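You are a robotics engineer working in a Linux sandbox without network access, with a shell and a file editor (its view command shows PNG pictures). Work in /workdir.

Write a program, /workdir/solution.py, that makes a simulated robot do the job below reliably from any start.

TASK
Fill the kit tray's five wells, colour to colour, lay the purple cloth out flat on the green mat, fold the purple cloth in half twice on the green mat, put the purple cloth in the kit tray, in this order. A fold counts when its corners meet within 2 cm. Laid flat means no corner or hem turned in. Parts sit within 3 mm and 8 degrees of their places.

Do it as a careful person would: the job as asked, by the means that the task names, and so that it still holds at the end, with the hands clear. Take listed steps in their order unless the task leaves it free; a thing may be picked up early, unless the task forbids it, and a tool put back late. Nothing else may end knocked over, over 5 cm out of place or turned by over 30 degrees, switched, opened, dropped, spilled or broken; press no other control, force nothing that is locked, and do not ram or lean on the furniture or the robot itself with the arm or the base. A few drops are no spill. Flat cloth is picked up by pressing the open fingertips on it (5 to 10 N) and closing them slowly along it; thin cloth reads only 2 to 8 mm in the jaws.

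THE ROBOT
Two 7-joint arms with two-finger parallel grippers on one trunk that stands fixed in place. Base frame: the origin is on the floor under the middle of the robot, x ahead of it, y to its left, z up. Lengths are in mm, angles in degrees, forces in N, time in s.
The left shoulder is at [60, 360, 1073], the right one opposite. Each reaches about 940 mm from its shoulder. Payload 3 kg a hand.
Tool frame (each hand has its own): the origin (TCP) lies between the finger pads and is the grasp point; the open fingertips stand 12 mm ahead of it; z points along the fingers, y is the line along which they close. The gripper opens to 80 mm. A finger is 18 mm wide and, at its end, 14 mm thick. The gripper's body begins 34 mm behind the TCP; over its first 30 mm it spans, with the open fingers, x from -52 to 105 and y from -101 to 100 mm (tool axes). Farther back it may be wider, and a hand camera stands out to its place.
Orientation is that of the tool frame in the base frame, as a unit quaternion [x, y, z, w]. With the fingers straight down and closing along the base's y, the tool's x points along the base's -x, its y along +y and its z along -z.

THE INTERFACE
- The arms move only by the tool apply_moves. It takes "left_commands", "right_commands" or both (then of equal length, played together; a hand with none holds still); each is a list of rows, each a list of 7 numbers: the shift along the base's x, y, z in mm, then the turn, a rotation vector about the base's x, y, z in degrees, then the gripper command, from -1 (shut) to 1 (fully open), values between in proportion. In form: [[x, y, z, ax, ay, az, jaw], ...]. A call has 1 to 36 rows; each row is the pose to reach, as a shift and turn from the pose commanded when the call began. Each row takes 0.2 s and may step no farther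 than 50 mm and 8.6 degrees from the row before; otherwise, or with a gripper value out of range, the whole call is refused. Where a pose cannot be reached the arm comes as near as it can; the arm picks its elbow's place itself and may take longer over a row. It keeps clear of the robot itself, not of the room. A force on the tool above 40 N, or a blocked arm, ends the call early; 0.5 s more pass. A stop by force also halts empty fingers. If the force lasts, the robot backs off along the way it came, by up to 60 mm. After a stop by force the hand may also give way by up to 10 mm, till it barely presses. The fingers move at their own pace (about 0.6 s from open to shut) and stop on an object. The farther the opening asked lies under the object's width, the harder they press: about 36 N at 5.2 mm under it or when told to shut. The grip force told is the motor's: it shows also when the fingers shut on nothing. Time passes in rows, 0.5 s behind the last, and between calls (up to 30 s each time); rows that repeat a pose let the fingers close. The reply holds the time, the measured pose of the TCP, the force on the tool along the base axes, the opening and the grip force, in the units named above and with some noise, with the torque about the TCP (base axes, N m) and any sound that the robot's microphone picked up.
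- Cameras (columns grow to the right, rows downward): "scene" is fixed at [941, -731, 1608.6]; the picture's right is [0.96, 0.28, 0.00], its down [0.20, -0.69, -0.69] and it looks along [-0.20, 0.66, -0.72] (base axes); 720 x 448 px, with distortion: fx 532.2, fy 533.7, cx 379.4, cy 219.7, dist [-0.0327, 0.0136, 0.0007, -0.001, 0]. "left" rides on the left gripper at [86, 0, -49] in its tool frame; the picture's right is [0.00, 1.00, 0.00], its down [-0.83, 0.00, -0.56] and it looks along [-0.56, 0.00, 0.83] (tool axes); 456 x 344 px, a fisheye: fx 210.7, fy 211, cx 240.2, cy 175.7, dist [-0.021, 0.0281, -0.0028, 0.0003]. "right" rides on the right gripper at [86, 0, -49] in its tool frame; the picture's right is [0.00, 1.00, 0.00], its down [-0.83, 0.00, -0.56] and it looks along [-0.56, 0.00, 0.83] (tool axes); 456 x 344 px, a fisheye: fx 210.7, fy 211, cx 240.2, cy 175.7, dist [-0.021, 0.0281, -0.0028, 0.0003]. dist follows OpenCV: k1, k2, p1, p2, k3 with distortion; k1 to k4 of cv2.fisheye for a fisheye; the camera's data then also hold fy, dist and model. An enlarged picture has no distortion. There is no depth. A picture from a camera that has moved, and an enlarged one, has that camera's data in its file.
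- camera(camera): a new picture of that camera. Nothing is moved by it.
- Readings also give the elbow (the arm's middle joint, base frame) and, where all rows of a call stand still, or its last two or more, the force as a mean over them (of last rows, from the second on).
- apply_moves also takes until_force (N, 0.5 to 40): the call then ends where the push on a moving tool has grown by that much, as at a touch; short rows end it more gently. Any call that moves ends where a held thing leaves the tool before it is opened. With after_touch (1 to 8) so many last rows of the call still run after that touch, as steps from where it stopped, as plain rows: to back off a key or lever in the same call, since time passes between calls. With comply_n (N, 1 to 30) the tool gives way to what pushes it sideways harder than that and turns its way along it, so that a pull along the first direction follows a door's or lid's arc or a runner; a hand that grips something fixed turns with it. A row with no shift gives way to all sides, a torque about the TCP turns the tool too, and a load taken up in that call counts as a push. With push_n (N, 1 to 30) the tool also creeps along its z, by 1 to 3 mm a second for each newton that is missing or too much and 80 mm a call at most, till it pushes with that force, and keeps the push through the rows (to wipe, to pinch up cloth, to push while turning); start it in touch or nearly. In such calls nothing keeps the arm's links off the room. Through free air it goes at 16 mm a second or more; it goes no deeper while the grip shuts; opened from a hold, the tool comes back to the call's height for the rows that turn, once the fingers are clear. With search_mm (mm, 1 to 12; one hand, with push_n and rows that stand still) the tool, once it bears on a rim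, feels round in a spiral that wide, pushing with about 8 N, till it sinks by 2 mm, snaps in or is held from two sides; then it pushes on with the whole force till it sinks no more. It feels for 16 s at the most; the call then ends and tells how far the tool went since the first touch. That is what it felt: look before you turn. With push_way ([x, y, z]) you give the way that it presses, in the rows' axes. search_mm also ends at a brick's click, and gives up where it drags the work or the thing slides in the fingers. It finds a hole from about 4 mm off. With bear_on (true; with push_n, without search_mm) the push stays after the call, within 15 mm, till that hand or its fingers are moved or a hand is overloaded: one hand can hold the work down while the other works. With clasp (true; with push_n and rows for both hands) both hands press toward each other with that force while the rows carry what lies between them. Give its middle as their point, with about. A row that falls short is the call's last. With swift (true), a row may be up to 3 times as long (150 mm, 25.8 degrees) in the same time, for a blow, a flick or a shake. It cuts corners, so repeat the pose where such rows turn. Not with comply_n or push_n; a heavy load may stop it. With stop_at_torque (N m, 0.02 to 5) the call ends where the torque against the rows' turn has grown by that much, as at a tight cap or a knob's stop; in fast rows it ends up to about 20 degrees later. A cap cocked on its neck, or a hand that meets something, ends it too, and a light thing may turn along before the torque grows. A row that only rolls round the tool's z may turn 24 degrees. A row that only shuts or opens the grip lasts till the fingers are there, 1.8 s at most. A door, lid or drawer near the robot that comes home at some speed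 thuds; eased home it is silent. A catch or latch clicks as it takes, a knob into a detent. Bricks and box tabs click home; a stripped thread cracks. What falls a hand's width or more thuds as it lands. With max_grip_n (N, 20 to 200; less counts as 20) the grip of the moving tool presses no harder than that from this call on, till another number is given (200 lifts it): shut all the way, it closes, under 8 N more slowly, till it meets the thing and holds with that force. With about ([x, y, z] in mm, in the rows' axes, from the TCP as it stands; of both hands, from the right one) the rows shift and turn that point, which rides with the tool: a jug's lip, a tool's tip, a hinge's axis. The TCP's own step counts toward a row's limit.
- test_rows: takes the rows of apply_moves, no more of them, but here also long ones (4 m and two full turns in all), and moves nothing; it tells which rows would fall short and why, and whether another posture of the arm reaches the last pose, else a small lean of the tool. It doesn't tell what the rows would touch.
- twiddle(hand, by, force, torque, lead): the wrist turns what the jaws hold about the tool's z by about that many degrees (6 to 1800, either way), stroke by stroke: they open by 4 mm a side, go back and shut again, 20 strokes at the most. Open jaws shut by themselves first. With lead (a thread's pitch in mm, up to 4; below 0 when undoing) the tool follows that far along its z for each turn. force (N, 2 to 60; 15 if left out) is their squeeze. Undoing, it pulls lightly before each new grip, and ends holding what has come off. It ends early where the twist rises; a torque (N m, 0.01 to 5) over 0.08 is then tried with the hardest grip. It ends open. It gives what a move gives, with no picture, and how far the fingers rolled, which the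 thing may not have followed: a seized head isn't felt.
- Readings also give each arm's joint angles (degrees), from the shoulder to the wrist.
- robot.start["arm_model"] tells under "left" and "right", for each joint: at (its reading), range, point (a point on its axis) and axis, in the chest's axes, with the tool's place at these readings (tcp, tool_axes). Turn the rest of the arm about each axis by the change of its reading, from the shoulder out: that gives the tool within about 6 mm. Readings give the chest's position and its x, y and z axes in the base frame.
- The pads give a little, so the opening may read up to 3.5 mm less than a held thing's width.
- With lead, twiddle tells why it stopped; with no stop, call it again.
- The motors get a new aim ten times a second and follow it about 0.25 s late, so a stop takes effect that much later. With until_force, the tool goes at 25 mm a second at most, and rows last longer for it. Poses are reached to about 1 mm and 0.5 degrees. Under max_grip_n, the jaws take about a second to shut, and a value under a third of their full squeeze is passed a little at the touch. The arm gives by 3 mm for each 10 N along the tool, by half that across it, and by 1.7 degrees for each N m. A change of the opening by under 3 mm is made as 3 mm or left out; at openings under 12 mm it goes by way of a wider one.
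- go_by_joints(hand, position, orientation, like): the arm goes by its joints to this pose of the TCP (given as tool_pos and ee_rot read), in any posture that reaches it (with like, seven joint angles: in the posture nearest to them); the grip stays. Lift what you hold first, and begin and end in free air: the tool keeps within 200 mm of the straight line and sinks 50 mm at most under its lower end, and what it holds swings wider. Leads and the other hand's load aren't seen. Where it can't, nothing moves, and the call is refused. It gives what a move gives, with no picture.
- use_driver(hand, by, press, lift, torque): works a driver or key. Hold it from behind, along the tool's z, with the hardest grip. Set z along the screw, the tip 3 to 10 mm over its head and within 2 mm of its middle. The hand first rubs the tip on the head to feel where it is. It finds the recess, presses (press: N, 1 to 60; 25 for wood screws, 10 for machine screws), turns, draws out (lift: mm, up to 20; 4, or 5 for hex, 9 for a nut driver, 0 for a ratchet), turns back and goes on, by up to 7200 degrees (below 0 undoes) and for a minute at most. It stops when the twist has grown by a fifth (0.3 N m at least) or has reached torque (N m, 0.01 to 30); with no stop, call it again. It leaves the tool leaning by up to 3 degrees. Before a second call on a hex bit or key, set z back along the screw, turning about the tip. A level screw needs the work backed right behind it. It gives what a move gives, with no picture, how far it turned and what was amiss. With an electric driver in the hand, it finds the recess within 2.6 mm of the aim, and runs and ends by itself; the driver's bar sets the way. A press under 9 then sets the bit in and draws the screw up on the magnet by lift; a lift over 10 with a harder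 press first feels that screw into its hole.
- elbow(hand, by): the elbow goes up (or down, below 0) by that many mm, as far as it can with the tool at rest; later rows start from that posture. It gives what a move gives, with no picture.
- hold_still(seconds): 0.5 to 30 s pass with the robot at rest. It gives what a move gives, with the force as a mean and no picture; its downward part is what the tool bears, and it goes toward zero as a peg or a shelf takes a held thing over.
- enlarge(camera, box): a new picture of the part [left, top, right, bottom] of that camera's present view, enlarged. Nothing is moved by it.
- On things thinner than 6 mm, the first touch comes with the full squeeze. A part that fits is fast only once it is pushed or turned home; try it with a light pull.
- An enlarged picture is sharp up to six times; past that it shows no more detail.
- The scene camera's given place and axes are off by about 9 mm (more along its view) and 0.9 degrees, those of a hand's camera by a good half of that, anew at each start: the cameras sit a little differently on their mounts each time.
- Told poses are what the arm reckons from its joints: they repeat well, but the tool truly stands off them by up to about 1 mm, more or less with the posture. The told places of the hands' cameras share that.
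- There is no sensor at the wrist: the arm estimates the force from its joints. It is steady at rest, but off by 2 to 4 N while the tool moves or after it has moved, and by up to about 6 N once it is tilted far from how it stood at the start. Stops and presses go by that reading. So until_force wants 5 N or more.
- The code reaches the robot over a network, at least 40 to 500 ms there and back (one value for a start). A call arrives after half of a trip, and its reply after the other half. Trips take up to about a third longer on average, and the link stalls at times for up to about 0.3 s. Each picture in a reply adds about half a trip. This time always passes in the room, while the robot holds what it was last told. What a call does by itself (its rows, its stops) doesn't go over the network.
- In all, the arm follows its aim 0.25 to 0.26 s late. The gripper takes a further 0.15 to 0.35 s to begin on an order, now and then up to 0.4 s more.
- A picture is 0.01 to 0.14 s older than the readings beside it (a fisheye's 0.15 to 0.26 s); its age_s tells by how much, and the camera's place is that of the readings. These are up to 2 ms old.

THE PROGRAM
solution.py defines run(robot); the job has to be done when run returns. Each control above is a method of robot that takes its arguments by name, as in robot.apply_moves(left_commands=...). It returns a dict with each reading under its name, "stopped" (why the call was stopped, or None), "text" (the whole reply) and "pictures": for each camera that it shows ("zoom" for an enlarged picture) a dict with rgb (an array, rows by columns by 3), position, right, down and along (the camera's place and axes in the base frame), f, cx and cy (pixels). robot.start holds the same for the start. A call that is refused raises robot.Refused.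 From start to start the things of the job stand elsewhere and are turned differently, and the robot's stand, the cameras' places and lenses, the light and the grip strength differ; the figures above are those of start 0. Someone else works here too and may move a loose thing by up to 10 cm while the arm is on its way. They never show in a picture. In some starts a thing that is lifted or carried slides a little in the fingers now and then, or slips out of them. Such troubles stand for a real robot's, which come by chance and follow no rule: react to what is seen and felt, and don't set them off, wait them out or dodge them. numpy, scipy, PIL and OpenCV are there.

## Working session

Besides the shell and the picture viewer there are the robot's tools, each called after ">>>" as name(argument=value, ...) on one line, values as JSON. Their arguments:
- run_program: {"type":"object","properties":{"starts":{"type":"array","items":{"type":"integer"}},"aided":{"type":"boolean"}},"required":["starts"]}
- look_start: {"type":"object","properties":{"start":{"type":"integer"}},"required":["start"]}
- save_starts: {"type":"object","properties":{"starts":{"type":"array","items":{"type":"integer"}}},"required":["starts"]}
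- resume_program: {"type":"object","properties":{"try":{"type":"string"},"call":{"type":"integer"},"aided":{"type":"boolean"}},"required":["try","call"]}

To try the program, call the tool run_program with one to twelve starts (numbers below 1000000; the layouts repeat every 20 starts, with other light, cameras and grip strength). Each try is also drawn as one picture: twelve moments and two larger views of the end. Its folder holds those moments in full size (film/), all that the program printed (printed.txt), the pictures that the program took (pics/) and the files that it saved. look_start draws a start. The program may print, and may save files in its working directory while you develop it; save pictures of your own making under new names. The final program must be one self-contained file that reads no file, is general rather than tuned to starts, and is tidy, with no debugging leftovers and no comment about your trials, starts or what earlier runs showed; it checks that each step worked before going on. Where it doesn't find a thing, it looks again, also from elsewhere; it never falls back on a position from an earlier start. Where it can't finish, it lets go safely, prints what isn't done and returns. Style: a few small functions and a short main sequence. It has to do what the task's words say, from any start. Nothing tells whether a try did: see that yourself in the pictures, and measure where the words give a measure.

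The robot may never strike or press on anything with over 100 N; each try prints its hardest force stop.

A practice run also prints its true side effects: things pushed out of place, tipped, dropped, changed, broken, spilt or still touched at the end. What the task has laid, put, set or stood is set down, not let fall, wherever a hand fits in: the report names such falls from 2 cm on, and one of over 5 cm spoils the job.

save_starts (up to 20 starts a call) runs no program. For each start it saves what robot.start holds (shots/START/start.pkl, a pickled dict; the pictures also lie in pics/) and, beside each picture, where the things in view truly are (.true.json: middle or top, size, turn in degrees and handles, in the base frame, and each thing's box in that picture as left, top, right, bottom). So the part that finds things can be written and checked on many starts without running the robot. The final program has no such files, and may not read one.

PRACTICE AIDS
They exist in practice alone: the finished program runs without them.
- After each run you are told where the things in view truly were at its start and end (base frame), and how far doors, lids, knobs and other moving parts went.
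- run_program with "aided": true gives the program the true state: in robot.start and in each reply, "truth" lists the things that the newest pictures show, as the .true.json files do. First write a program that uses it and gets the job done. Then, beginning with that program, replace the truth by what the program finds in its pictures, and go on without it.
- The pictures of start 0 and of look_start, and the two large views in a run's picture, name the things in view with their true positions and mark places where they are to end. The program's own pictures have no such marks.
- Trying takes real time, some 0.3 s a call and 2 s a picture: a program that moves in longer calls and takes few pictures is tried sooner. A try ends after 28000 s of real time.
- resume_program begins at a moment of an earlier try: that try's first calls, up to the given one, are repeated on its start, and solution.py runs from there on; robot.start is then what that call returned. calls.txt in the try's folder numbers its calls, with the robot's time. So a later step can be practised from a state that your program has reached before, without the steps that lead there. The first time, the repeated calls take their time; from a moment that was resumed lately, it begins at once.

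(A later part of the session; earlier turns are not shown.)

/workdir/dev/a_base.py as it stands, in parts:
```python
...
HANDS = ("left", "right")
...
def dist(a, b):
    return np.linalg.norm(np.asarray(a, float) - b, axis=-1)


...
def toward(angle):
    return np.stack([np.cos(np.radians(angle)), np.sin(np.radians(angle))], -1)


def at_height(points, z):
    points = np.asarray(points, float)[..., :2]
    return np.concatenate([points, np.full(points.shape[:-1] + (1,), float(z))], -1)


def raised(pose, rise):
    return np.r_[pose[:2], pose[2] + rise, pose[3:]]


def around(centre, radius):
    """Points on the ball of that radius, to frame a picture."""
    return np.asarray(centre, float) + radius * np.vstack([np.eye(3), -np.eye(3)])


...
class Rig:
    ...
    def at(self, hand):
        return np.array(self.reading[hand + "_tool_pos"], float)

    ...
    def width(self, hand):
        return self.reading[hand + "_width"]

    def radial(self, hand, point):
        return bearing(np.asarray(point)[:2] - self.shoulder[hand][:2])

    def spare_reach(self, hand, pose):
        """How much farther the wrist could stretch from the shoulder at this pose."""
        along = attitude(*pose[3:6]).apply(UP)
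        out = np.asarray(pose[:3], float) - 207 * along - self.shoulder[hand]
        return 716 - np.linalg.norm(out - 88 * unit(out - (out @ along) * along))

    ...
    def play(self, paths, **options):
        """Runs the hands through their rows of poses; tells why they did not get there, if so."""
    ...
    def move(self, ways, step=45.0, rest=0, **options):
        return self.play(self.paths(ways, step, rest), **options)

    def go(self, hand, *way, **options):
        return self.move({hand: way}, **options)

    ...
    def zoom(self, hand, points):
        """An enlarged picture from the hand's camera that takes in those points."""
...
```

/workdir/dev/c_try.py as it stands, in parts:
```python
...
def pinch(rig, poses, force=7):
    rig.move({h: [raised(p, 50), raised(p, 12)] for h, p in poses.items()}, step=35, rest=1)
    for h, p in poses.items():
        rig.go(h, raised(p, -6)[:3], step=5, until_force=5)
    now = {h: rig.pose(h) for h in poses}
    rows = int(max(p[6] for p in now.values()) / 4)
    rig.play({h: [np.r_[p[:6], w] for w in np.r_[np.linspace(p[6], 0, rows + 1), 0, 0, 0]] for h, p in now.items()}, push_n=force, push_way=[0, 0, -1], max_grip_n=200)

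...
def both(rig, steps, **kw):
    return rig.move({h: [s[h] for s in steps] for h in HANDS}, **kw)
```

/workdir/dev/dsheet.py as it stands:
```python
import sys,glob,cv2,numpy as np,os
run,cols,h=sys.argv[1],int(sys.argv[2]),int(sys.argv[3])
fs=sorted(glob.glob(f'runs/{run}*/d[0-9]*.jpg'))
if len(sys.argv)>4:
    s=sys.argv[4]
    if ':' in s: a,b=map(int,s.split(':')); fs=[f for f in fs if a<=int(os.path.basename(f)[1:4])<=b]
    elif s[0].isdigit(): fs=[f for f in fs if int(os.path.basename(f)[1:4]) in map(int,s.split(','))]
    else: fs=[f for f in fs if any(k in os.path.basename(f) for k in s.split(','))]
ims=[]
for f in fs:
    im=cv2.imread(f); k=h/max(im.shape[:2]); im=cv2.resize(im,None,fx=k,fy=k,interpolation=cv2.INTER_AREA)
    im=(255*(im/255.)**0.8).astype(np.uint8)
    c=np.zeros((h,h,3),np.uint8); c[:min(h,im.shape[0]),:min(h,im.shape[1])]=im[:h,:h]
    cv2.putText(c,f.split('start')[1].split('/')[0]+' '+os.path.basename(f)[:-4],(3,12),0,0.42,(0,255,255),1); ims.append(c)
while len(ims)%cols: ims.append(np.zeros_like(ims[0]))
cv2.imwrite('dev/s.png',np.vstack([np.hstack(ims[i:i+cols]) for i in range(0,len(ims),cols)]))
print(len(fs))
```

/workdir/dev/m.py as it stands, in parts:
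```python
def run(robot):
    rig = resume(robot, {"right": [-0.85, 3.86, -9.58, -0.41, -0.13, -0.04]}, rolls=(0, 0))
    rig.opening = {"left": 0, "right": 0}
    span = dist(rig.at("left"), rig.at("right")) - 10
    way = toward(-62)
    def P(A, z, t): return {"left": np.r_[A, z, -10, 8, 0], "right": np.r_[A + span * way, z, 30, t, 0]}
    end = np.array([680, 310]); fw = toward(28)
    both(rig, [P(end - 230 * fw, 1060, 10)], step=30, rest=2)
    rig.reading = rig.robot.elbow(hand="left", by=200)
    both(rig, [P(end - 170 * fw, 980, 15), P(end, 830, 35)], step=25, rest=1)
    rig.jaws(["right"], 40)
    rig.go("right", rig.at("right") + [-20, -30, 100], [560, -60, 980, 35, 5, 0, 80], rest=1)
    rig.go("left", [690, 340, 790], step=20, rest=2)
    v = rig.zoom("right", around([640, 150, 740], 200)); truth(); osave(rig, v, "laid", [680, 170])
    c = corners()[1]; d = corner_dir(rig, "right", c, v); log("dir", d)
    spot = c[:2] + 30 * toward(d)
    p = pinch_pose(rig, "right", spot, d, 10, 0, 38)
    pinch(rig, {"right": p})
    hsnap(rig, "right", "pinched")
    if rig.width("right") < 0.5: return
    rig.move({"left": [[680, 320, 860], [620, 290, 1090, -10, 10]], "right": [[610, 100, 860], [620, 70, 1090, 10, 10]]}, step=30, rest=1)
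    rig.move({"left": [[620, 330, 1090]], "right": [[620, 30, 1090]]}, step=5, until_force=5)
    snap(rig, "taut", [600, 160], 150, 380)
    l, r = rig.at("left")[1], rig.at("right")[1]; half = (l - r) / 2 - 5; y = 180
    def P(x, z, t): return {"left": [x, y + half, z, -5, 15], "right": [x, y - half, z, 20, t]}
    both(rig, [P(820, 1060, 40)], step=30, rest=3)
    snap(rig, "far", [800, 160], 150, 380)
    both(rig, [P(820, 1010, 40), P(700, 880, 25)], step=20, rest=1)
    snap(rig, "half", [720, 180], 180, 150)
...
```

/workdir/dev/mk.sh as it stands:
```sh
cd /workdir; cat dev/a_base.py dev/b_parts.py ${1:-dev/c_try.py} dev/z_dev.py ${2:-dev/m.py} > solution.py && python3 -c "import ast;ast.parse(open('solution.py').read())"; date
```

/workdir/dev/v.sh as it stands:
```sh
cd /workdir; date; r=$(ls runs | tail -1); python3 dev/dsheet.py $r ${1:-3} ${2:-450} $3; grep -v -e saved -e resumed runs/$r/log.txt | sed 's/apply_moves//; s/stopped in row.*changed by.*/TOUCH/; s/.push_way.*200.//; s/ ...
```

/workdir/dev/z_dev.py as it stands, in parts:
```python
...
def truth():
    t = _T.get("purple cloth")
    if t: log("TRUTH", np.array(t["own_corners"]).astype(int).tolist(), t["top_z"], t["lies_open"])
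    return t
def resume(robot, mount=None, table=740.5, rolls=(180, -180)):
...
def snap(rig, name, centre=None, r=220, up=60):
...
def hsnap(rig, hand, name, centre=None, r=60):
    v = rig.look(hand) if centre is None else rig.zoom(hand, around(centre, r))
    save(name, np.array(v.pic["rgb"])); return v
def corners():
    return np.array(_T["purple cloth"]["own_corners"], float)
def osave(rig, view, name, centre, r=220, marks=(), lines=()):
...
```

View /workdir/dev/s.png

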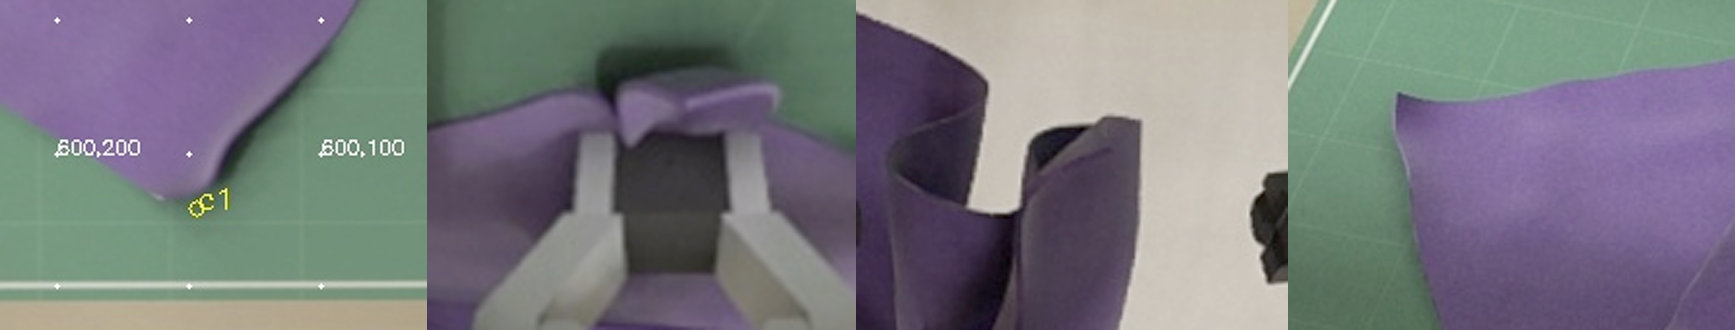

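```bash
cd /workdir && python3 - <<'E'
s=open('dev/m.py').read()
a=s.index('    rig.opening = {'); b=s.index('    v = rig.zoom')
s=s[:a]+'    rig.opening["left"] = 0\n'+s[b:]
s=s.replace('; osave(rig, v, "laid", [680, 170])','').replace('30 * toward(d)','40 * toward(d)').replace('d, 10, 0, 38','d, 5, 0, 50')
s=s.replace('    if rig.width("right") < 0.5: return\n','')
open('dev/m.py','w').write(s)
E
sh dev/mk.sh
```

```text
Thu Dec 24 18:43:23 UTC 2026
```

>>> resume_program(try="025_start0", call=157, aided=true)

```text
start 0: the program ran to its end; ended at 299 s after 21 calls; force stops 0; side effects: none; picture: runs/026_start0/film.png
truly, at the start (base frame, mm): air bulb middle [661.0, -312.0, 784.0], turned -93.0 degrees; pocket spray middle [574.0, -82.0, 790.0], turned -85.0 degrees; gel pot middle [602.0, -9.0, 763.0], turned -107.0 degrees; key brush middle [567.0, -243.0, 781.0], turned -90.0 degrees; lens pen middle [606.0, -135.0, 773.0], turned -105.0 degrees; purple cloth middle [796.0, -354.0, 760.0], its own corners [[742.0, -428.0, 742.0], [810.0, -381.0, 741.0], [921.0, -359.0, 741.0], [690.0, -273.0, 741.0]], 31% lying open; green mat top [885.0, 360.0, 740.0], turned -90.0 degrees; kit tray top [745.0, -110.0, 744.0], turned -90.0 degrees; kit tray middle [776.0, -110.0, 753.0], turned -90.0 degrees; portable drive middle [660.0, -510.0, 748.0], turned -86.0 degrees
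truly, at the end (base frame, mm): air bulb middle [871.0, -35.0, 788.0], turned -46.0 degrees; pocket spray middle [871.0, -82.0, 794.0], turned -65.0 degrees; gel pot middle [872.0, -123.0, 767.0], turned -28.0 degrees; key brush middle [871.0, -164.0, 785.0], turned -50.0 degrees; lens pen middle [871.0, -196.0, 777.0], turned -117.0 degrees; purple cloth middle [695.0, 166.0, 747.0], its own corners [[567.0, 319.0, 746.0], [545.0, 59.0, 744.0], [760.0, 104.0, 741.0], [814.0, 288.0, 741.0]], 71% lying open; green mat top [885.0, 360.0, 740.0], turned -90.0 degrees; kit tray top [745.0, -110.0, 744.0], turned -90.0 degrees; kit tray middle [776.0, -110.0, 753.0], turned -90.0 degrees; portable drive middle [660.0, -510.0, 748.0], turned -86.0 degrees; blue t-shirt middle [804.0, 554.0, 786.0], its own corners (two of the hem, then the upper outer ends) [[902.0, 510.0, 742.0], [870.0, 529.0, 741.0], [901.0, 593.0, 770.0], [900.0, 579.0, 744.0]], the middle of its top edge [745.0, 575.0, 819.0], 12% lying open
```

```bash
cd /workdir && sh dev/v.sh 3 450 1:99 210
```

```text
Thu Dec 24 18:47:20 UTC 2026
6
TRUTH [[666,344,785],[579,147,757],[820,100,741],[858,175,741]] 812 0.55
dir 19.0
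#4   r:[618,161,765] w49.5  
#5  {'until_force': 5} r:[618,160,754] w49.5 TOUCH
#6  {'push_n': 7, r:[619,161,754] w2.4  
#8   l:[619,287,1089] w2.0 r:[618,70.3,1086] w2.4  
#9  {'until_force': 5} l:[619,287,1090] w1.9 r:[617,70.1,1086] w2.3 TOUCH
TRUTH [[595,292,1085],[583,72,1092],[602,65,819],[651,328,875]] 1108 0.13
#12   l:[820,285,1059] w1.9 r:[821,75.0,1060] w2.3  
TRUTH [[797,287,1052],[790,74,1047],[851,50,802],[858,323,845]] 1078 0.17
#14   l:[700,283,880] w1.9 r:[700,76.6,880] w2.3  
TRUTH [[677,285,874],[669,76,879],[800,119,741],[804,301,741]] 900 0.39
#16   l:[589,283,774] w1.9 r:[589,76.5,773] w2.3  
TRUTH [[566,285,767],[555,75,779],[759,104,741],[814,288,741]] 797 0.62
#18   l:[589,283,774] w29.9 r:[589,76.5,773] w30.2  
#19   l:[560,250,999] w79.6 r:[559,-199,1000] w80.0  
#20   l:[695,183,1022] w79.6  
TRUTH [[567,319,746],[545,59,744],[760,104,741],[814,288,741]] 769 0.71
```

View /workdir/dev/s.png

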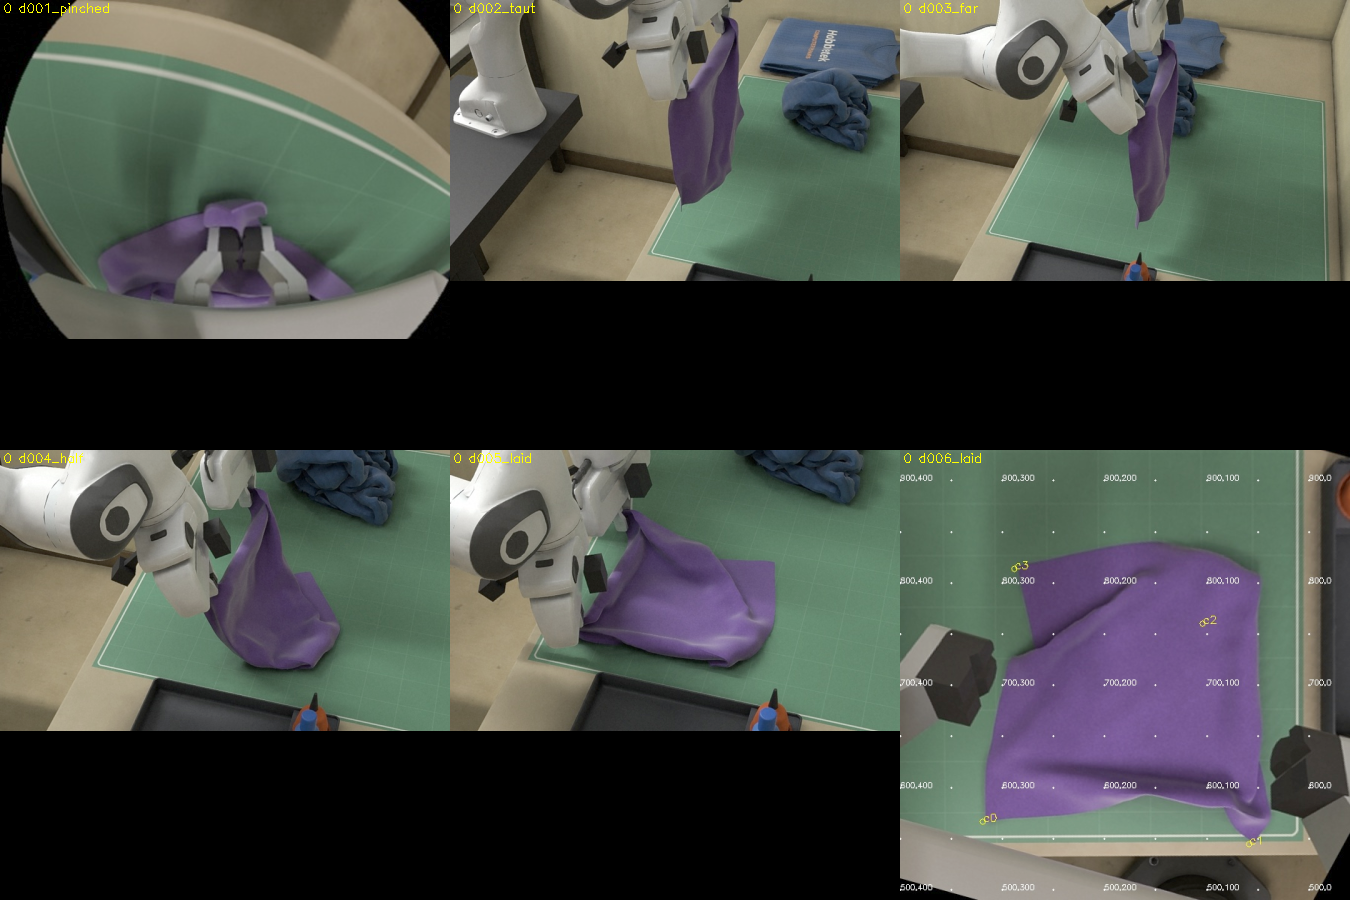

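```bash
cd /workdir && cat > dev/m.py <<'E'
def run(robot):
    rig = resume(robot, {"right": [-0.85, 3.86, -9.58, -0.41, -0.13, -0.04]}, rolls=(180, 0))
    rig.go("left", [520, 420, 1050, 0, 15, 90])
    c = [565, 65, 745]
    for pose in ([540, 60, 850, 10, 5, 0], [560, 0, 840, 70, 10, 0], [590, 70, 850, 20, 15, -180]):
        rig.go("right", pose, rest=1)
        hsnap(rig, "right", "c1", c, 50)
    snap(rig, "c1", c, 50, 20)
E
sh dev/mk.sh
```

```text
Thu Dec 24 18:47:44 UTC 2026
```

>>> resume_program(try="026_start0", call=178, aided=true)

```text
start 0: the program ran to its end; ended at 318 s after 11 calls; force stops 0; side effects: none; picture: runs/027_start0/film.png
truly, at the start (base frame, mm): air bulb middle [661.0, -312.0, 784.0], turned -93.0 degrees; pocket spray middle [574.0, -82.0, 790.0], turned -85.0 degrees; gel pot middle [602.0, -9.0, 763.0], turned -107.0 degrees; key brush middle [567.0, -243.0, 781.0], turned -90.0 degrees; lens pen middle [606.0, -135.0, 773.0], turned -105.0 degrees; purple cloth middle [796.0, -354.0, 760.0], its own corners [[742.0, -428.0, 742.0], [810.0, -381.0, 741.0], [921.0, -359.0, 741.0], [690.0, -273.0, 741.0]], 31% lying open; green mat top [885.0, 360.0, 740.0], turned -90.0 degrees; kit tray top [745.0, -110.0, 744.0], turned -90.0 degrees; kit tray middle [776.0, -110.0, 753.0], turned -90.0 degrees; portable drive middle [660.0, -510.0, 748.0], turned -86.0 degrees
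truly, at the end (base frame, mm): air bulb middle [871.0, -35.0, 788.0], turned -46.0 degrees; pocket spray middle [871.0, -82.0, 794.0], turned -65.0 degrees; gel pot middle [872.0, -123.0, 767.0], turned -28.0 degrees; key brush middle [871.0, -164.0, 785.0], turned -50.0 degrees; lens pen middle [871.0, -196.0, 777.0], turned -117.0 degrees; purple cloth middle [695.0, 166.0, 747.0], its own corners [[567.0, 319.0, 746.0], [545.0, 59.0, 744.0], [760.0, 104.0, 741.0], [814.0, 288.0, 741.0]], 71% lying open; green mat top [885.0, 360.0, 740.0], turned -90.0 degrees; kit tray top [745.0, -110.0, 744.0], turned -90.0 degrees; kit tray middle [776.0, -110.0, 753.0], turned -90.0 degrees; blue t-shirt middle [804.0, 554.0, 786.0], its own corners (two of the hem, then the upper outer ends) [[902.0, 510.0, 742.0], [870.0, 529.0, 741.0], [901.0, 593.0, 770.0], [900.0, 579.0, 744.0]], the middle of its top edge [745.0, 575.0, 819.0], 12% lying open
```

```bash
cd /workdir && sh dev/v.sh 3 520 1:3 210
```

```text
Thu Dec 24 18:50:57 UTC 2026
3
#3   l:[519,419,1050] w79.6  
#4   r:[539,60.5,849] w80.0  
#6   r:[560,-0.6,840] w80.0  
#8   r:[589,69.8,850] w80.0  
TRUTH [[567,319,746],[545,59,744],[760,104,741],[814,288,741]] 769 0.71
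```

View /workdir/dev/s.png

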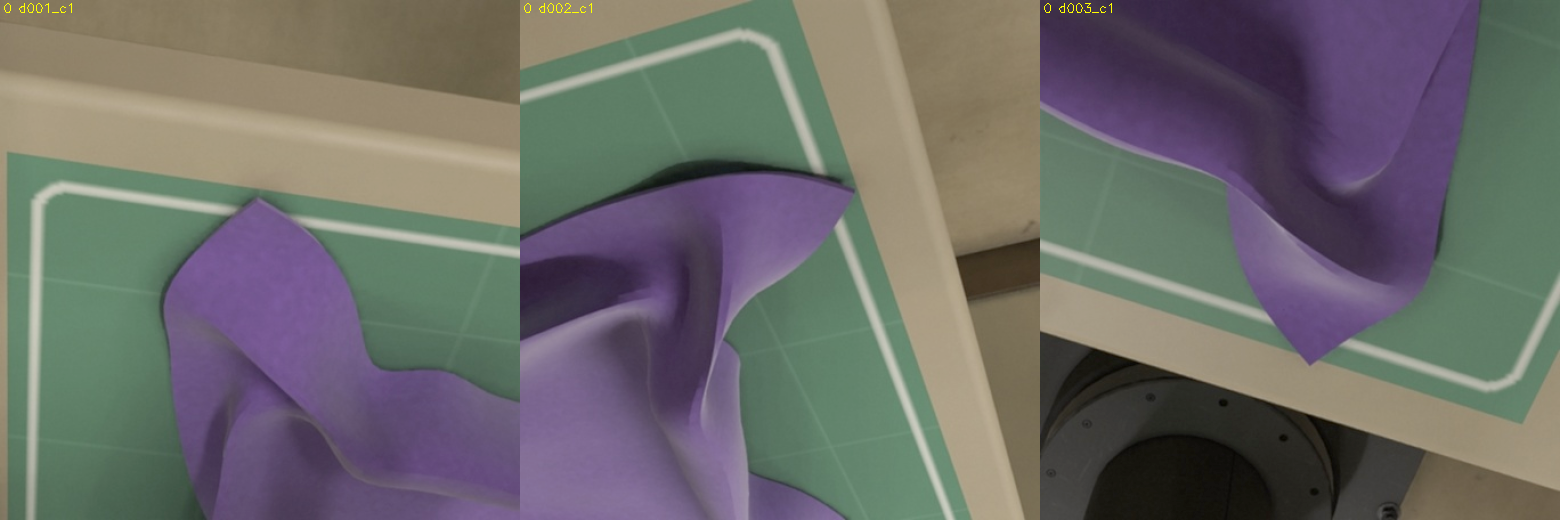

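```bash
cd /workdir && cat >> dev/c_try.py <<'E'

def held(rig, hand, point, yaw, spare=15):
    "pose at point whose fingers' line lies along yaw, leaning outward only as far as the reach needs"
    out = rig.radial(hand, point)
    for tilt in range(0, 50, 2):
        if rig.spare_reach(hand, np.r_[point, out, tilt, 0]) > spare: break
    return np.r_[point, out, tilt, out - yaw]

def vert(rig, hand, point, yaw):
    out = rig.radial(hand, point)
    return np.r_[point, out, 0, out - yaw]

def unpinch(rig, hands, opening, force=4):
    for h in hands:
        rig.go(h, at_height(rig.at(h), rig.table + 7), step=5, until_force=5)
    rig.play({h: [np.r_[rig.pose(h)[:6], w] for w in np.r_[np.linspace(8, opening, 7), opening]] for h in hands}, push_n=force, push_way=[0, 0, -1])
E
cat > dev/m.py <<'E'
SIDE = {"left": 1, "right": -1}
def cycle(rig, spots, yaws, opening, hang, name):
    pinch(rig, {h: np.r_[vert(rig, h, at_height(spots[h], rig.table + 12.5), yaws[h]), opening] for h in HANDS})
    mid, half = 180, abs(spots["left"][1] - spots["right"][1]) / 2 - 12
    def P(x, z, yaw, less=0): return {h: held(rig, h, [x, mid + SIDE[h] * (half - less), z], -SIDE[h] * yaw) for h in HANDS}
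    both(rig, [{h: raised(rig.pose(h), 40)[:6] for h in HANDS}, P(700, 930, hang, 5), P(760, 1070, hang, 5)], step=30)
    rig.move({h: [rig.at(h) + [0, 40 * SIDE[h], 0]] for h in HANDS}, step=5, until_force=5)
    half = (rig.at("left")[1] - rig.at("right")[1]) / 2 - 4
    both(rig, [P(830, 1040, hang)], step=30, rest=3)
    snap(rig, name + "far", [820, 170], 130, 320)
    both(rig, [P(825, 1010, hang), P(710, 890, hang), P(610, 785, 65), P(590, 765, abs(yaws["left"]))], step=20, rest=1)
    snap(rig, name + "laid", [720, 180], 170, 60)
    unpinch(rig, HANDS, opening)
    rig.move({h: [rig.at(h) + [0, 0, 40], np.r_[held(rig, h, [560, 180 + SIDE[h] * 170, 1020], -SIDE[h] * 35), 80]] for h in HANDS}, rest=1)
    v = rig.zoom("right", around([710, 180, 740], 220)); truth()
    osave(rig, v, name, [710, 180])

def run(robot):
    rig = resume(robot, {"right": [-0.85, 3.86, -9.58, -0.41, -0.13, -0.04]}, rolls=(180, 0))
    rig.move({h: [np.r_[held(rig, h, [560, 180 + SIDE[h] * 170, 950], -SIDE[h] * 35), 80]] for h in HANDS})
    cycle(rig, {"left": [567 + 23, 319 - 25], "right": [545 + 32, 59 + 4]}, {"left": -47, "right": 20}, 42, 90, "a")
    c = corners()
    cycle(rig, {"left": c[0, :2] + [24, -24], "right": c[1, :2] + [24, 24]}, {"left": -45, "right": 45}, 42, 100, "b")
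E
sh dev/mk.sh
```

```text
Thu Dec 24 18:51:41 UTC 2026
```

>>> resume_program(try="026_start0", call=178, aided=true)

```text
start 0: the program ran to its end; ended at 405 s after 34 calls; force stops 0; side effects: none; picture: runs/028_start0/film.png
truly, at the start (base frame, mm): air bulb middle [661.0, -312.0, 784.0], turned -93.0 degrees; pocket spray middle [574.0, -82.0, 790.0], turned -85.0 degrees; gel pot middle [602.0, -9.0, 763.0], turned -107.0 degrees; key brush middle [567.0, -243.0, 781.0], turned -90.0 degrees; lens pen middle [606.0, -135.0, 773.0], turned -105.0 degrees; purple cloth middle [796.0, -354.0, 760.0], its own corners [[742.0, -428.0, 742.0], [810.0, -381.0, 741.0], [921.0, -359.0, 741.0], [690.0, -273.0, 741.0]], 31% lying open; green mat top [885.0, 360.0, 740.0], turned -90.0 degrees; kit tray top [745.0, -110.0, 744.0], turned -90.0 degrees; kit tray middle [776.0, -110.0, 753.0], turned -90.0 degrees; portable drive middle [660.0, -510.0, 748.0], turned -86.0 degrees
truly, at the end (base frame, mm): air bulb middle [871.0, -35.0, 788.0], turned -46.0 degrees; pocket spray middle [871.0, -82.0, 794.0], turned -65.0 degrees; gel pot middle [872.0, -123.0, 767.0], turned -28.0 degrees; key brush middle [871.0, -164.0, 785.0], turned -50.0 degrees; lens pen middle [871.0, -196.0, 777.0], turned -117.0 degrees; purple cloth middle [687.0, 154.0, 748.0], its own corners [[569.0, 307.0, 750.0], [560.0, 66.0, 741.0], [755.0, 83.0, 741.0], [794.0, 276.0, 741.0]], 65% lying open; green mat top [885.0, 360.0, 740.0], turned -90.0 degrees; kit tray top [745.0, -110.0, 744.0], turned -90.0 degrees; kit tray middle [776.0, -110.0, 753.0], turned -90.0 degrees; blue t-shirt middle [804.0, 554.0, 786.0], its own corners (two of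 the hem, then the upper outer ends) [[902.0, 510.0, 742.0], [870.0, 529.0, 741.0], [901.0, 593.0, 770.0], [900.0, 579.0, 744.0]], the middle of its top edge [745.0, 575.0, 819.0], 12% lying open
```

```bash
cd /workdir && sh dev/v.sh 3 450 1:99 210
```

```text
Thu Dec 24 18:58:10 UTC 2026
6
#3   l:[559,349,950] w79.6 r:[561,10.2,949] w80.0  
#4   l:[590,293,764] w41.6 r:[576,62.7,765] w41.9  
#5  {'until_force': 5} l:[590,294,754] w41.6 TOUCH
#6  {'until_force': 5} r:[577,63.5,754] w41.9 TOUCH
#7  {'push_n': 7, l:[590,292,754] w2.8 r:[576,65.2,753] w3.3  
#8   l:[759,279,1066] w2.8 r:[760,78.8,1067] w3.2  
#9  {'until_force': 5} l:[759,295,1066] w2.8 r:[759,64.5,1066] w3.1 TOUCH
#10   l:[830,291,1039] w2.8 r:[830,68.3,1039] w3.1  
TRUTH [[820,320,1039],[838,52,1017],[814,56,826],[838,276,775]] 1049 0.15
#13   l:[589,291,765] w2.6 r:[590,68.8,765] w3.1  
TRUTH [[563,307,766],[576,57,745],[758,91,741],[826,281,741]] 772 0.63
#15  {'until_force': 5} l:[590,290,755] w2.6 TOUCH
#16  {'until_force': 5} r:[591,68.8,759] w3.1 TOUCH
#17  {'push_n': 4,'push_way': [0,0,-1]} l:[589,290,755] w41.8 r:[590,68.6,754] w42.2  
#18   l:[560,350,1018] w77.7 r:[560,10.2,1019] w78.2  
TRUTH [[559,311,755],[563,61,741],[757,91,741],[812,291,741]] 769 0.66
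#20   l:[582,286,765] w41.7 r:[586,84.8,764] w42.4  
#21  {'until_force': 5} l:[583,286,754] w41.6 TOUCH
#22  {'until_force': 5} r:[587,84.9,754] w42.4 TOUCH
#23  {'push_n': 7, l:[583,284,753] w2.8 r:[586,87.4,754] w3.1  
#24   l:[759,266,1066] w2.8 r:[760,93.1,1064] w2.9  
#25  {'until_force': 5} l:[759,276,1067] w2.8 r:[760,83.2,1064] w2.9 TOUCH
#26   l:[830,272,1039] w2.8 r:[829,87.4,1040] w2.9  
TRUTH [[838,305,1047],[839,59,1014],[860,59,815],[836,268,799]] 1050 0.16
#28   l:[589,272,765] w2.8 r:[590,87.0,765] w2.9  
TRUTH [[566,297,773],[560,69,748],[755,83,741],[794,277,741]] 774 0.59
#30  {'until_force': 5} l:[590,272,754] w2.8 TOUCH
#31  {'until_force': 5} r:[590,87.6,754] w2.9 TOUCH
#32  {'push_n': 4,'push_way': [0,0,-1]} l:[589,272,753] w42.2 r:[590,87.8,754] w41.5  
#33   l:[559,350,1018] w77.7 r:[559,9.4,1017] w77.5  
TRUTH [[569,307,750],[560,66,741],[755,83,741],[794,276,741]] 769 0.65
```

View /workdir/dev/s.png

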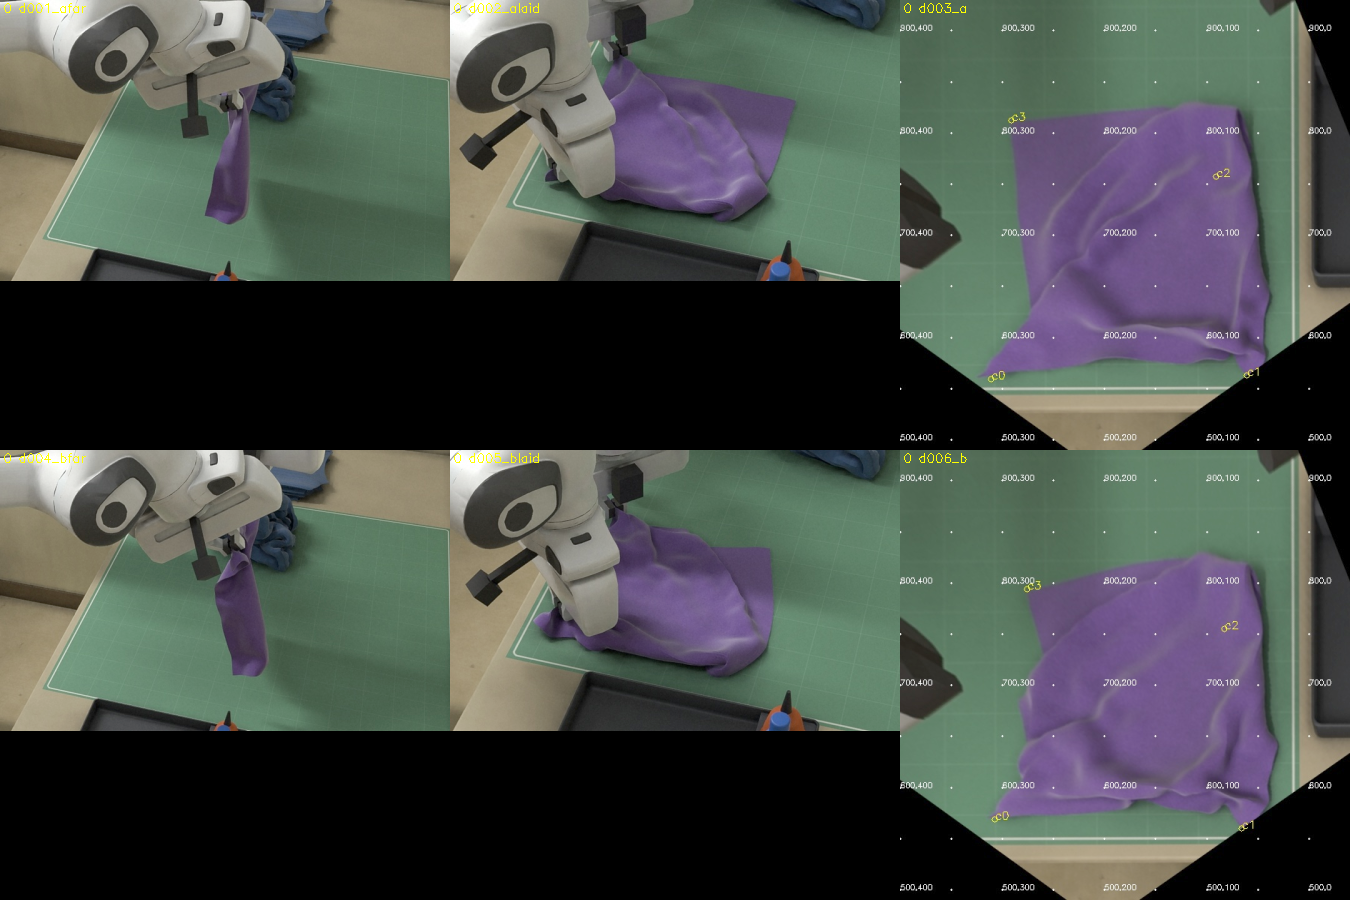

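```bash
cd /workdir && cat > dev/m.py <<'E'
SIDE = {"left": 1, "right": -1}
def run(robot):
    rig = resume(robot, {"right": [-0.85, 3.86, -9.58, -0.41, -0.13, -0.04]}, rolls=(90, -60))
    rig.opening = {"left": 0, "right": 0}
    half = dist(rig.at("left"), rig.at("right")) / 2 - 3
    def P(mid, z, way, yaw=90): return {h: held(rig, h, np.r_[np.array(mid) - SIDE[h] * half * toward(way), z], way + 90 - SIDE[h] * yaw) for h in HANDS}
    both(rig, [P([720, 100], 1100, -35)], step=30, rest=3)
    snap(rig, "hang", [720, 100], 110, 370)
    now = {h: rig.pose(h) for h in HANDS}
    rig.play({h: [raised(p, dz) for dz in (0, 120, 0, 120, 0, 120, 0, 0, 0, 0, 0)] for h, p in now.items()}, swift=True)
    snap(rig, "updown", [720, 100], 110, 370)
    side = np.r_[toward(55), np.zeros(5)]
    rig.play({h: [p + side * d for d in (0, -70, 70, -70, 70, -70, 0, 0, 0, 0, 0, 0, 0, 0)] for h, p in now.items()}, swift=True)
    snap(rig, "swing", [720, 100], 110, 370)
E
sh dev/mk.sh
```

```text
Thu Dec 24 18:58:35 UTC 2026
```

>>> resume_program(try="028_start0", call=187, aided=true)

```text
start 0: the program ran to its end; ended at 341 s after 9 calls; force stops 0; side effects: kit cloth is still touched; picture: runs/029_start0/film.png
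truly, at the start (base frame, mm): air bulb middle [661.0, -312.0, 784.0], turned -93.0 degrees; pocket spray middle [574.0, -82.0, 790.0], turned -85.0 degrees; gel pot middle [602.0, -9.0, 763.0], turned -107.0 degrees; key brush middle [567.0, -243.0, 781.0], turned -90.0 degrees; lens pen middle [606.0, -135.0, 773.0], turned -105.0 degrees; purple cloth middle [796.0, -354.0, 760.0], its own corners [[742.0, -428.0, 742.0], [810.0, -381.0, 741.0], [921.0, -359.0, 741.0], [690.0, -273.0, 741.0]], 31% lying open; green mat top [885.0, 360.0, 740.0], turned -90.0 degrees; kit tray top [745.0, -110.0, 744.0], turned -90.0 degrees; kit tray middle [776.0, -110.0, 753.0], turned -90.0 degrees; portable drive middle [660.0, -510.0, 748.0], turned -86.0 degrees
truly, at the end (base frame, mm): air bulb middle [871.0, -35.0, 788.0], turned -46.0 degrees; pocket spray middle [871.0, -82.0, 794.0], turned -65.0 degrees; gel pot middle [872.0, -123.0, 767.0], turned -28.0 degrees; key brush middle [871.0, -164.0, 785.0], turned -50.0 degrees; lens pen middle [871.0, -196.0, 777.0], turned -117.0 degrees; purple cloth middle [763.0, 133.0, 989.0], its own corners [[639.0, 230.0, 1099.0], [849.0, 44.0, 1088.0], [832.0, 28.0, 871.0], [682.0, 224.0, 834.0]], 12% lying open; green mat top [885.0, 360.0, 740.0], turned -90.0 degrees; kit tray top [745.0, -110.0, 744.0], turned -90.0 degrees; kit tray middle [776.0, -110.0, 753.0], turned -90.0 degrees
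```

```bash
cd /workdir && sh dev/v.sh 3 560 1:99 210
```

```text
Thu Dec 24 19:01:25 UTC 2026
3
#3   l:[628,163,1099] w2.6 r:[812,35.1,1100] w3.1  
TRUTH [[599,173,1100],[835,23,1088],[826,21,869],[636,174,836]] 1100 0.14
#6  {'swift': True} l:[628,163,1219] w2.6 r:[812,35.7,1178] w3.1  {'right hand out of reac': 'row 2 (row 2: the arm is stretched; short by 42.0 mm and 0.0 degrees)'}
TRUTH [[598,173,1220],[834,24,1165],[823,38,943],[589,161,961]] 1220 0.13
#8  {'swift': True} l:[668,221,1099] w2.6 r:[827,55.9,1099] w3.1  {'right hand out of reac': 'row 3 (row 3: the arm is stretched; short by 44.0 mm and 0.0 degrees)'}
TRUTH [[639,230,1099],[849,44,1087],[835,30,870],[707,245,839]] 1101 0.15
```

View /workdir/dev/s.png

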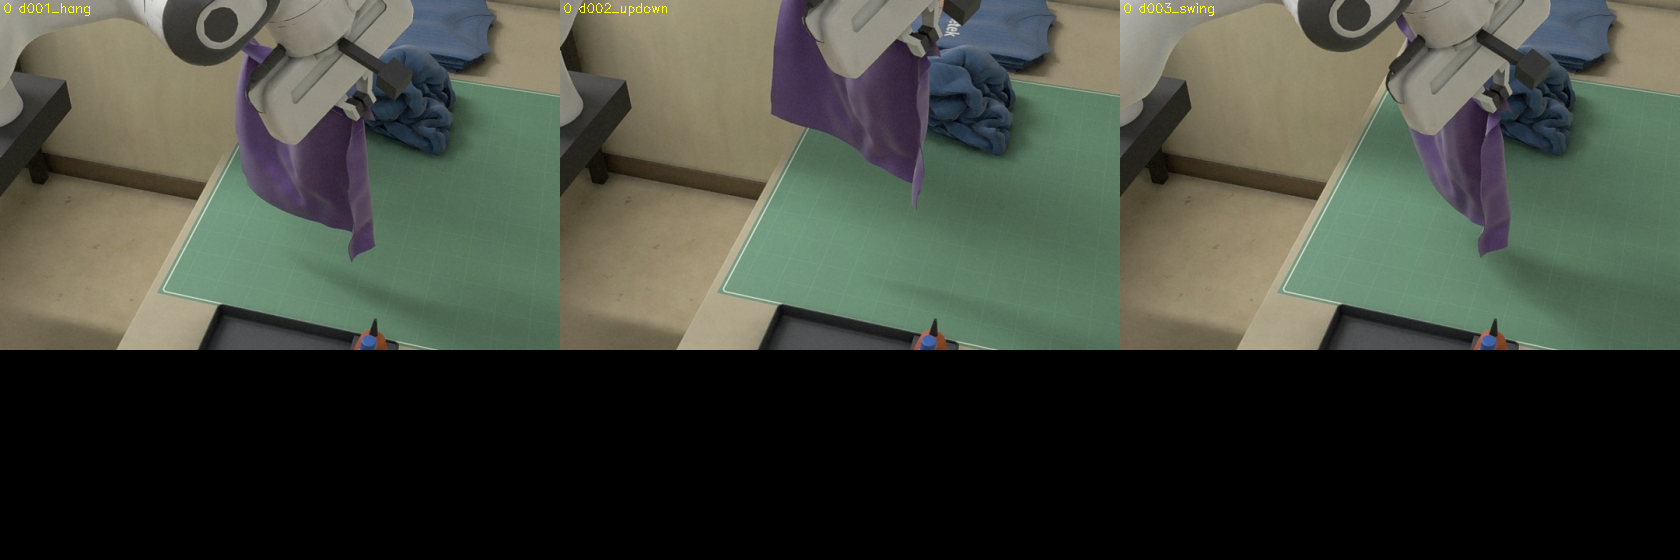

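```bash
cd /workdir && cat > dev/chain.py <<'E'
import numpy as np, cv2, sys
def sim(rows, L=265, n=14, damp=1.0, mu=0.6, tau=0.07, T=None, dt=0.002):
    rows=np.array(rows,float); T=T or 0.2*len(rows)+0.5
    s=L/n; p=np.array([rows[0]-[0,s*i] for i in range(n+1)]); v=np.zeros_like(p); h=rows[0].copy(); h1=h.copy(); out=[]
    for k in range(int(T/dt)):
        t=k*dt; aim=np.array([np.interp(t/0.2,np.arange(len(rows)),rows[:,j]) for j in (0,1)])
        h1+=(aim-h1)*dt/tau; h+=(h1-h)*dt/tau
        v[:,1]-=9810*dt; v*=1-damp*dt
        lap=p[:-2]-2*p[1:-1]+p[2:]; f=np.zeros_like(p); f[:-2]-=lap; f[1:-1]+=2*lap; f[2:]-=lap
        v+=f*dt*9810*22**3/s**4
        q=p+v*dt; pen=np.zeros(n+1)
        for it in range(25):
            q[0]=h
            for o in (0,1):
                a,b=q[o:-1:2],q[o+1::2]; d=b-a; l=np.linalg.norm(d,axis=1,keepdims=True); c=d*(l-s)/l/2; a+=c; b-=c
            u=np.where(q[:,0]>535,np.maximum(741-q[:,1],0),0)*(p[:,1]>730); q[:,1]+=u; pen+=u
        q[0]=h
        dx=q[:,0]-p[:,0]; q[:,0]-=np.sign(dx)*np.minimum(abs(dx),mu*pen)
        v=(q-p)/dt; p=q
        if k%50==0: out.append(p.copy())
    return out
def draw(trajs):
    ims=[]
    for rows in trajs:
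        o=sim(rows); im=np.full((430,620,3),255,np.uint8); to=lambda p:np.int32(np.c_[p[:,0]-430,1150-p[:,1]])
        cv2.line(im,(105,409),(620,409),(0,0,0),1)
        for i,p in enumerate(o):
            c=cv2.applyColorMap(np.uint8([[255*i/len(o)]]),cv2.COLORMAP_JET)[0,0].tolist(); cv2.polylines(im,[to(p)],False,c,1,cv2.LINE_AA); cv2.circle(im,tuple(to(p)[-1].tolist()),3,c,-1)
        land=next((p for p in o if p[-1,1]<742),o[-1]); print('lands',land[-1].round(),'hand',land[0].round(),'end',o[-1][-1].round())
        ims.append(im)
    cv2.imwrite('dev/s.png',np.hstack(ims))
if __name__=='__main__':
    draw([[(520,1060),(640,1060),(780,1070),(800,1030),(740,910),(650,820),(590,790)],
          [(620,1060),(560,1060),(560,1060),(690,1060),(800,1030),(770,900),(680,810),(590,790)],
          [(560,1040),(680,1040),(800,1040),(800,1000),(720,890),(640,810),(590,790)]])
E
python3 dev/chain.py
```

```text
lands [884. 741.] hand [708. 883.] end [840. 741.]
lands [851. 741.] hand [766. 924.] end [760. 741.]
lands [919. 741.] hand [732. 911.] end [840. 741.]
```

View /workdir/dev/s.png

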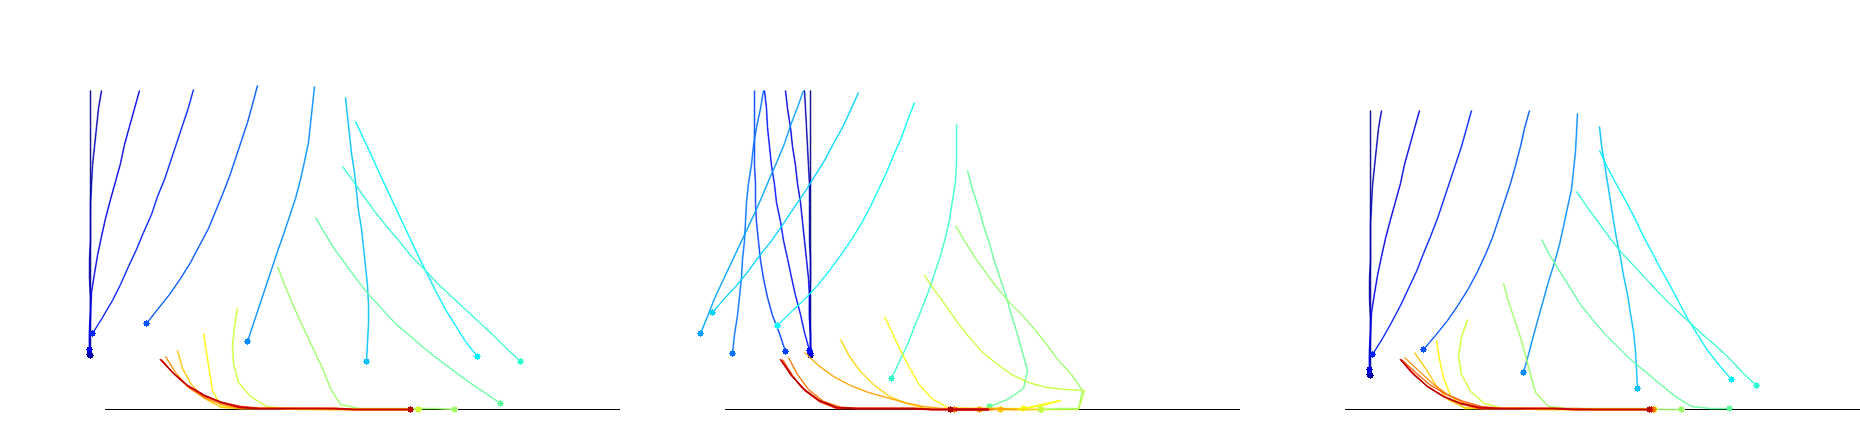

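```bash
cd /workdir && cat > dev/m.py <<'E'
SIDE = {"left": 1, "right": -1}
def run(robot):
    rig = resume(robot, {"right": [-0.85, 3.86, -9.58, -0.41, -0.13, -0.04]}, rolls=(90, -60))
    rig.opening = {"left": 0, "right": 0}
    half = dist(rig.at("left"), rig.at("right")) / 2 - 4
    ang = {h: held(rig, h, [800, 180 + SIDE[h] * half, 1040], -SIDE[h] * 80, 25)[3:] for h in HANDS}
    def P(x, z): return {h: np.r_[x, 180 + SIDE[h] * half, z, ang[h], 0] for h in HANDS}
    both(rig, [P(800, 1030)], step=30, rest=2)
    both(rig, [P(800, 1010), P(700, 975), P(520, 820)], step=30, rest=1)
    snap(rig, "slow", [680, 180], 170, 60)
    for rows in ([(560,1040),(680,1040),(800,1040),(800,1000),(720,890),(640,820),(590,805)],
                 [(530,1040),(660,1030),(795,1030),(800,950),(720,850),(630,810),(590,805)]):
        both(rig, [P(560, 950), P(*rows[0])], step=40, rest=8)
        rig.play({h: [P(*r)[h] for r in rows[1:] + rows[-1:]] for h in HANDS}, swift=True)
        snap(rig, "fling", [720, 180], 170, 60)
E
sh dev/mk.sh
```

```text
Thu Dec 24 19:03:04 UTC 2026
```

>>> resume_program(try="028_start0", call=187, aided=true)

```text
start 0: the program ran to its end; ended at 350 s after 12 calls; force stops 0; side effects: kit cloth is still touched; picture: runs/030_start0/film.png
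truly, at the start (base frame, mm): air bulb middle [661.0, -312.0, 784.0], turned -93.0 degrees; pocket spray middle [574.0, -82.0, 790.0], turned -85.0 degrees; gel pot middle [602.0, -9.0, 763.0], turned -107.0 degrees; key brush middle [567.0, -243.0, 781.0], turned -90.0 degrees; lens pen middle [606.0, -135.0, 773.0], turned -105.0 degrees; purple cloth middle [796.0, -354.0, 760.0], its own corners [[742.0, -428.0, 742.0], [810.0, -381.0, 741.0], [921.0, -359.0, 741.0], [690.0, -273.0, 741.0]], 31% lying open; green mat top [885.0, 360.0, 740.0], turned -90.0 degrees; kit tray top [745.0, -110.0, 744.0], turned -90.0 degrees; kit tray middle [776.0, -110.0, 753.0], turned -90.0 degrees; portable drive middle [660.0, -510.0, 748.0], turned -86.0 degrees
truly, at the end (base frame, mm): air bulb middle [871.0, -35.0, 788.0], turned -46.0 degrees; pocket spray middle [871.0, -82.0, 794.0], turned -65.0 degrees; gel pot middle [872.0, -123.0, 767.0], turned -28.0 degrees; key brush middle [871.0, -164.0, 785.0], turned -50.0 degrees; lens pen middle [871.0, -196.0, 777.0], turned -117.0 degrees; purple cloth middle [677.0, 163.0, 761.0], its own corners [[574.0, 318.0, 805.0], [593.0, 54.0, 781.0], [735.0, 80.0, 742.0], [782.0, 279.0, 741.0]], 59% lying open; green mat top [885.0, 360.0, 740.0], turned -90.0 degrees; kit tray top [745.0, -110.0, 744.0], turned -90.0 degrees; kit tray middle [776.0, -110.0, 753.0], turned -90.0 degrees; blue t-shirt middle [804.0, 554.0, 786.0], its own corners (two of the hem, then the upper outer ends) [[902.0, 510.0, 742.0], [870.0, 529.0, 741.0], [901.0, 593.0, 770.0], [900.0, 579.0, 744.0]], the middle of its top edge [745.0, 575.0, 819.0], 12% lying open
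```

```bash
cd /workdir && sh dev/v.sh 3 560 1:99 210; python3 -c "
import cv2;im=cv2.imread('dev/s.png');cv2.imwrite('dev/s.png',im[:360])"
```

```text
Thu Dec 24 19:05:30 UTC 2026
3
#3   l:[800,290,1029] w2.8 r:[800,68.5,1029] w3.1  
#4   l:[519,291,820] w2.8 r:[520,68.9,820] w3.1  
TRUTH [[504,318,820],[522,53,795],[658,96,741],[747,286,741]] 829 0.62
#7   l:[560,291,1039] w2.8 r:[559,68.3,1039] w3.1  
#8  {'swift': True} l:[590,290,805] w2.8 r:[590,68.1,804] w3.1  
TRUTH [[575,318,805],[592,53,780],[729,79,741],[797,270,741]] 815 0.59
#10   l:[529,291,1040] w2.8 r:[529,69.4,1040] w3.1  
#11  {'swift': True} l:[589,291,804] w2.8 r:[590,68.5,805] w3.1  
TRUTH [[574,318,805],[593,54,781],[735,80,742],[782,279,741]] 815 0.59
```

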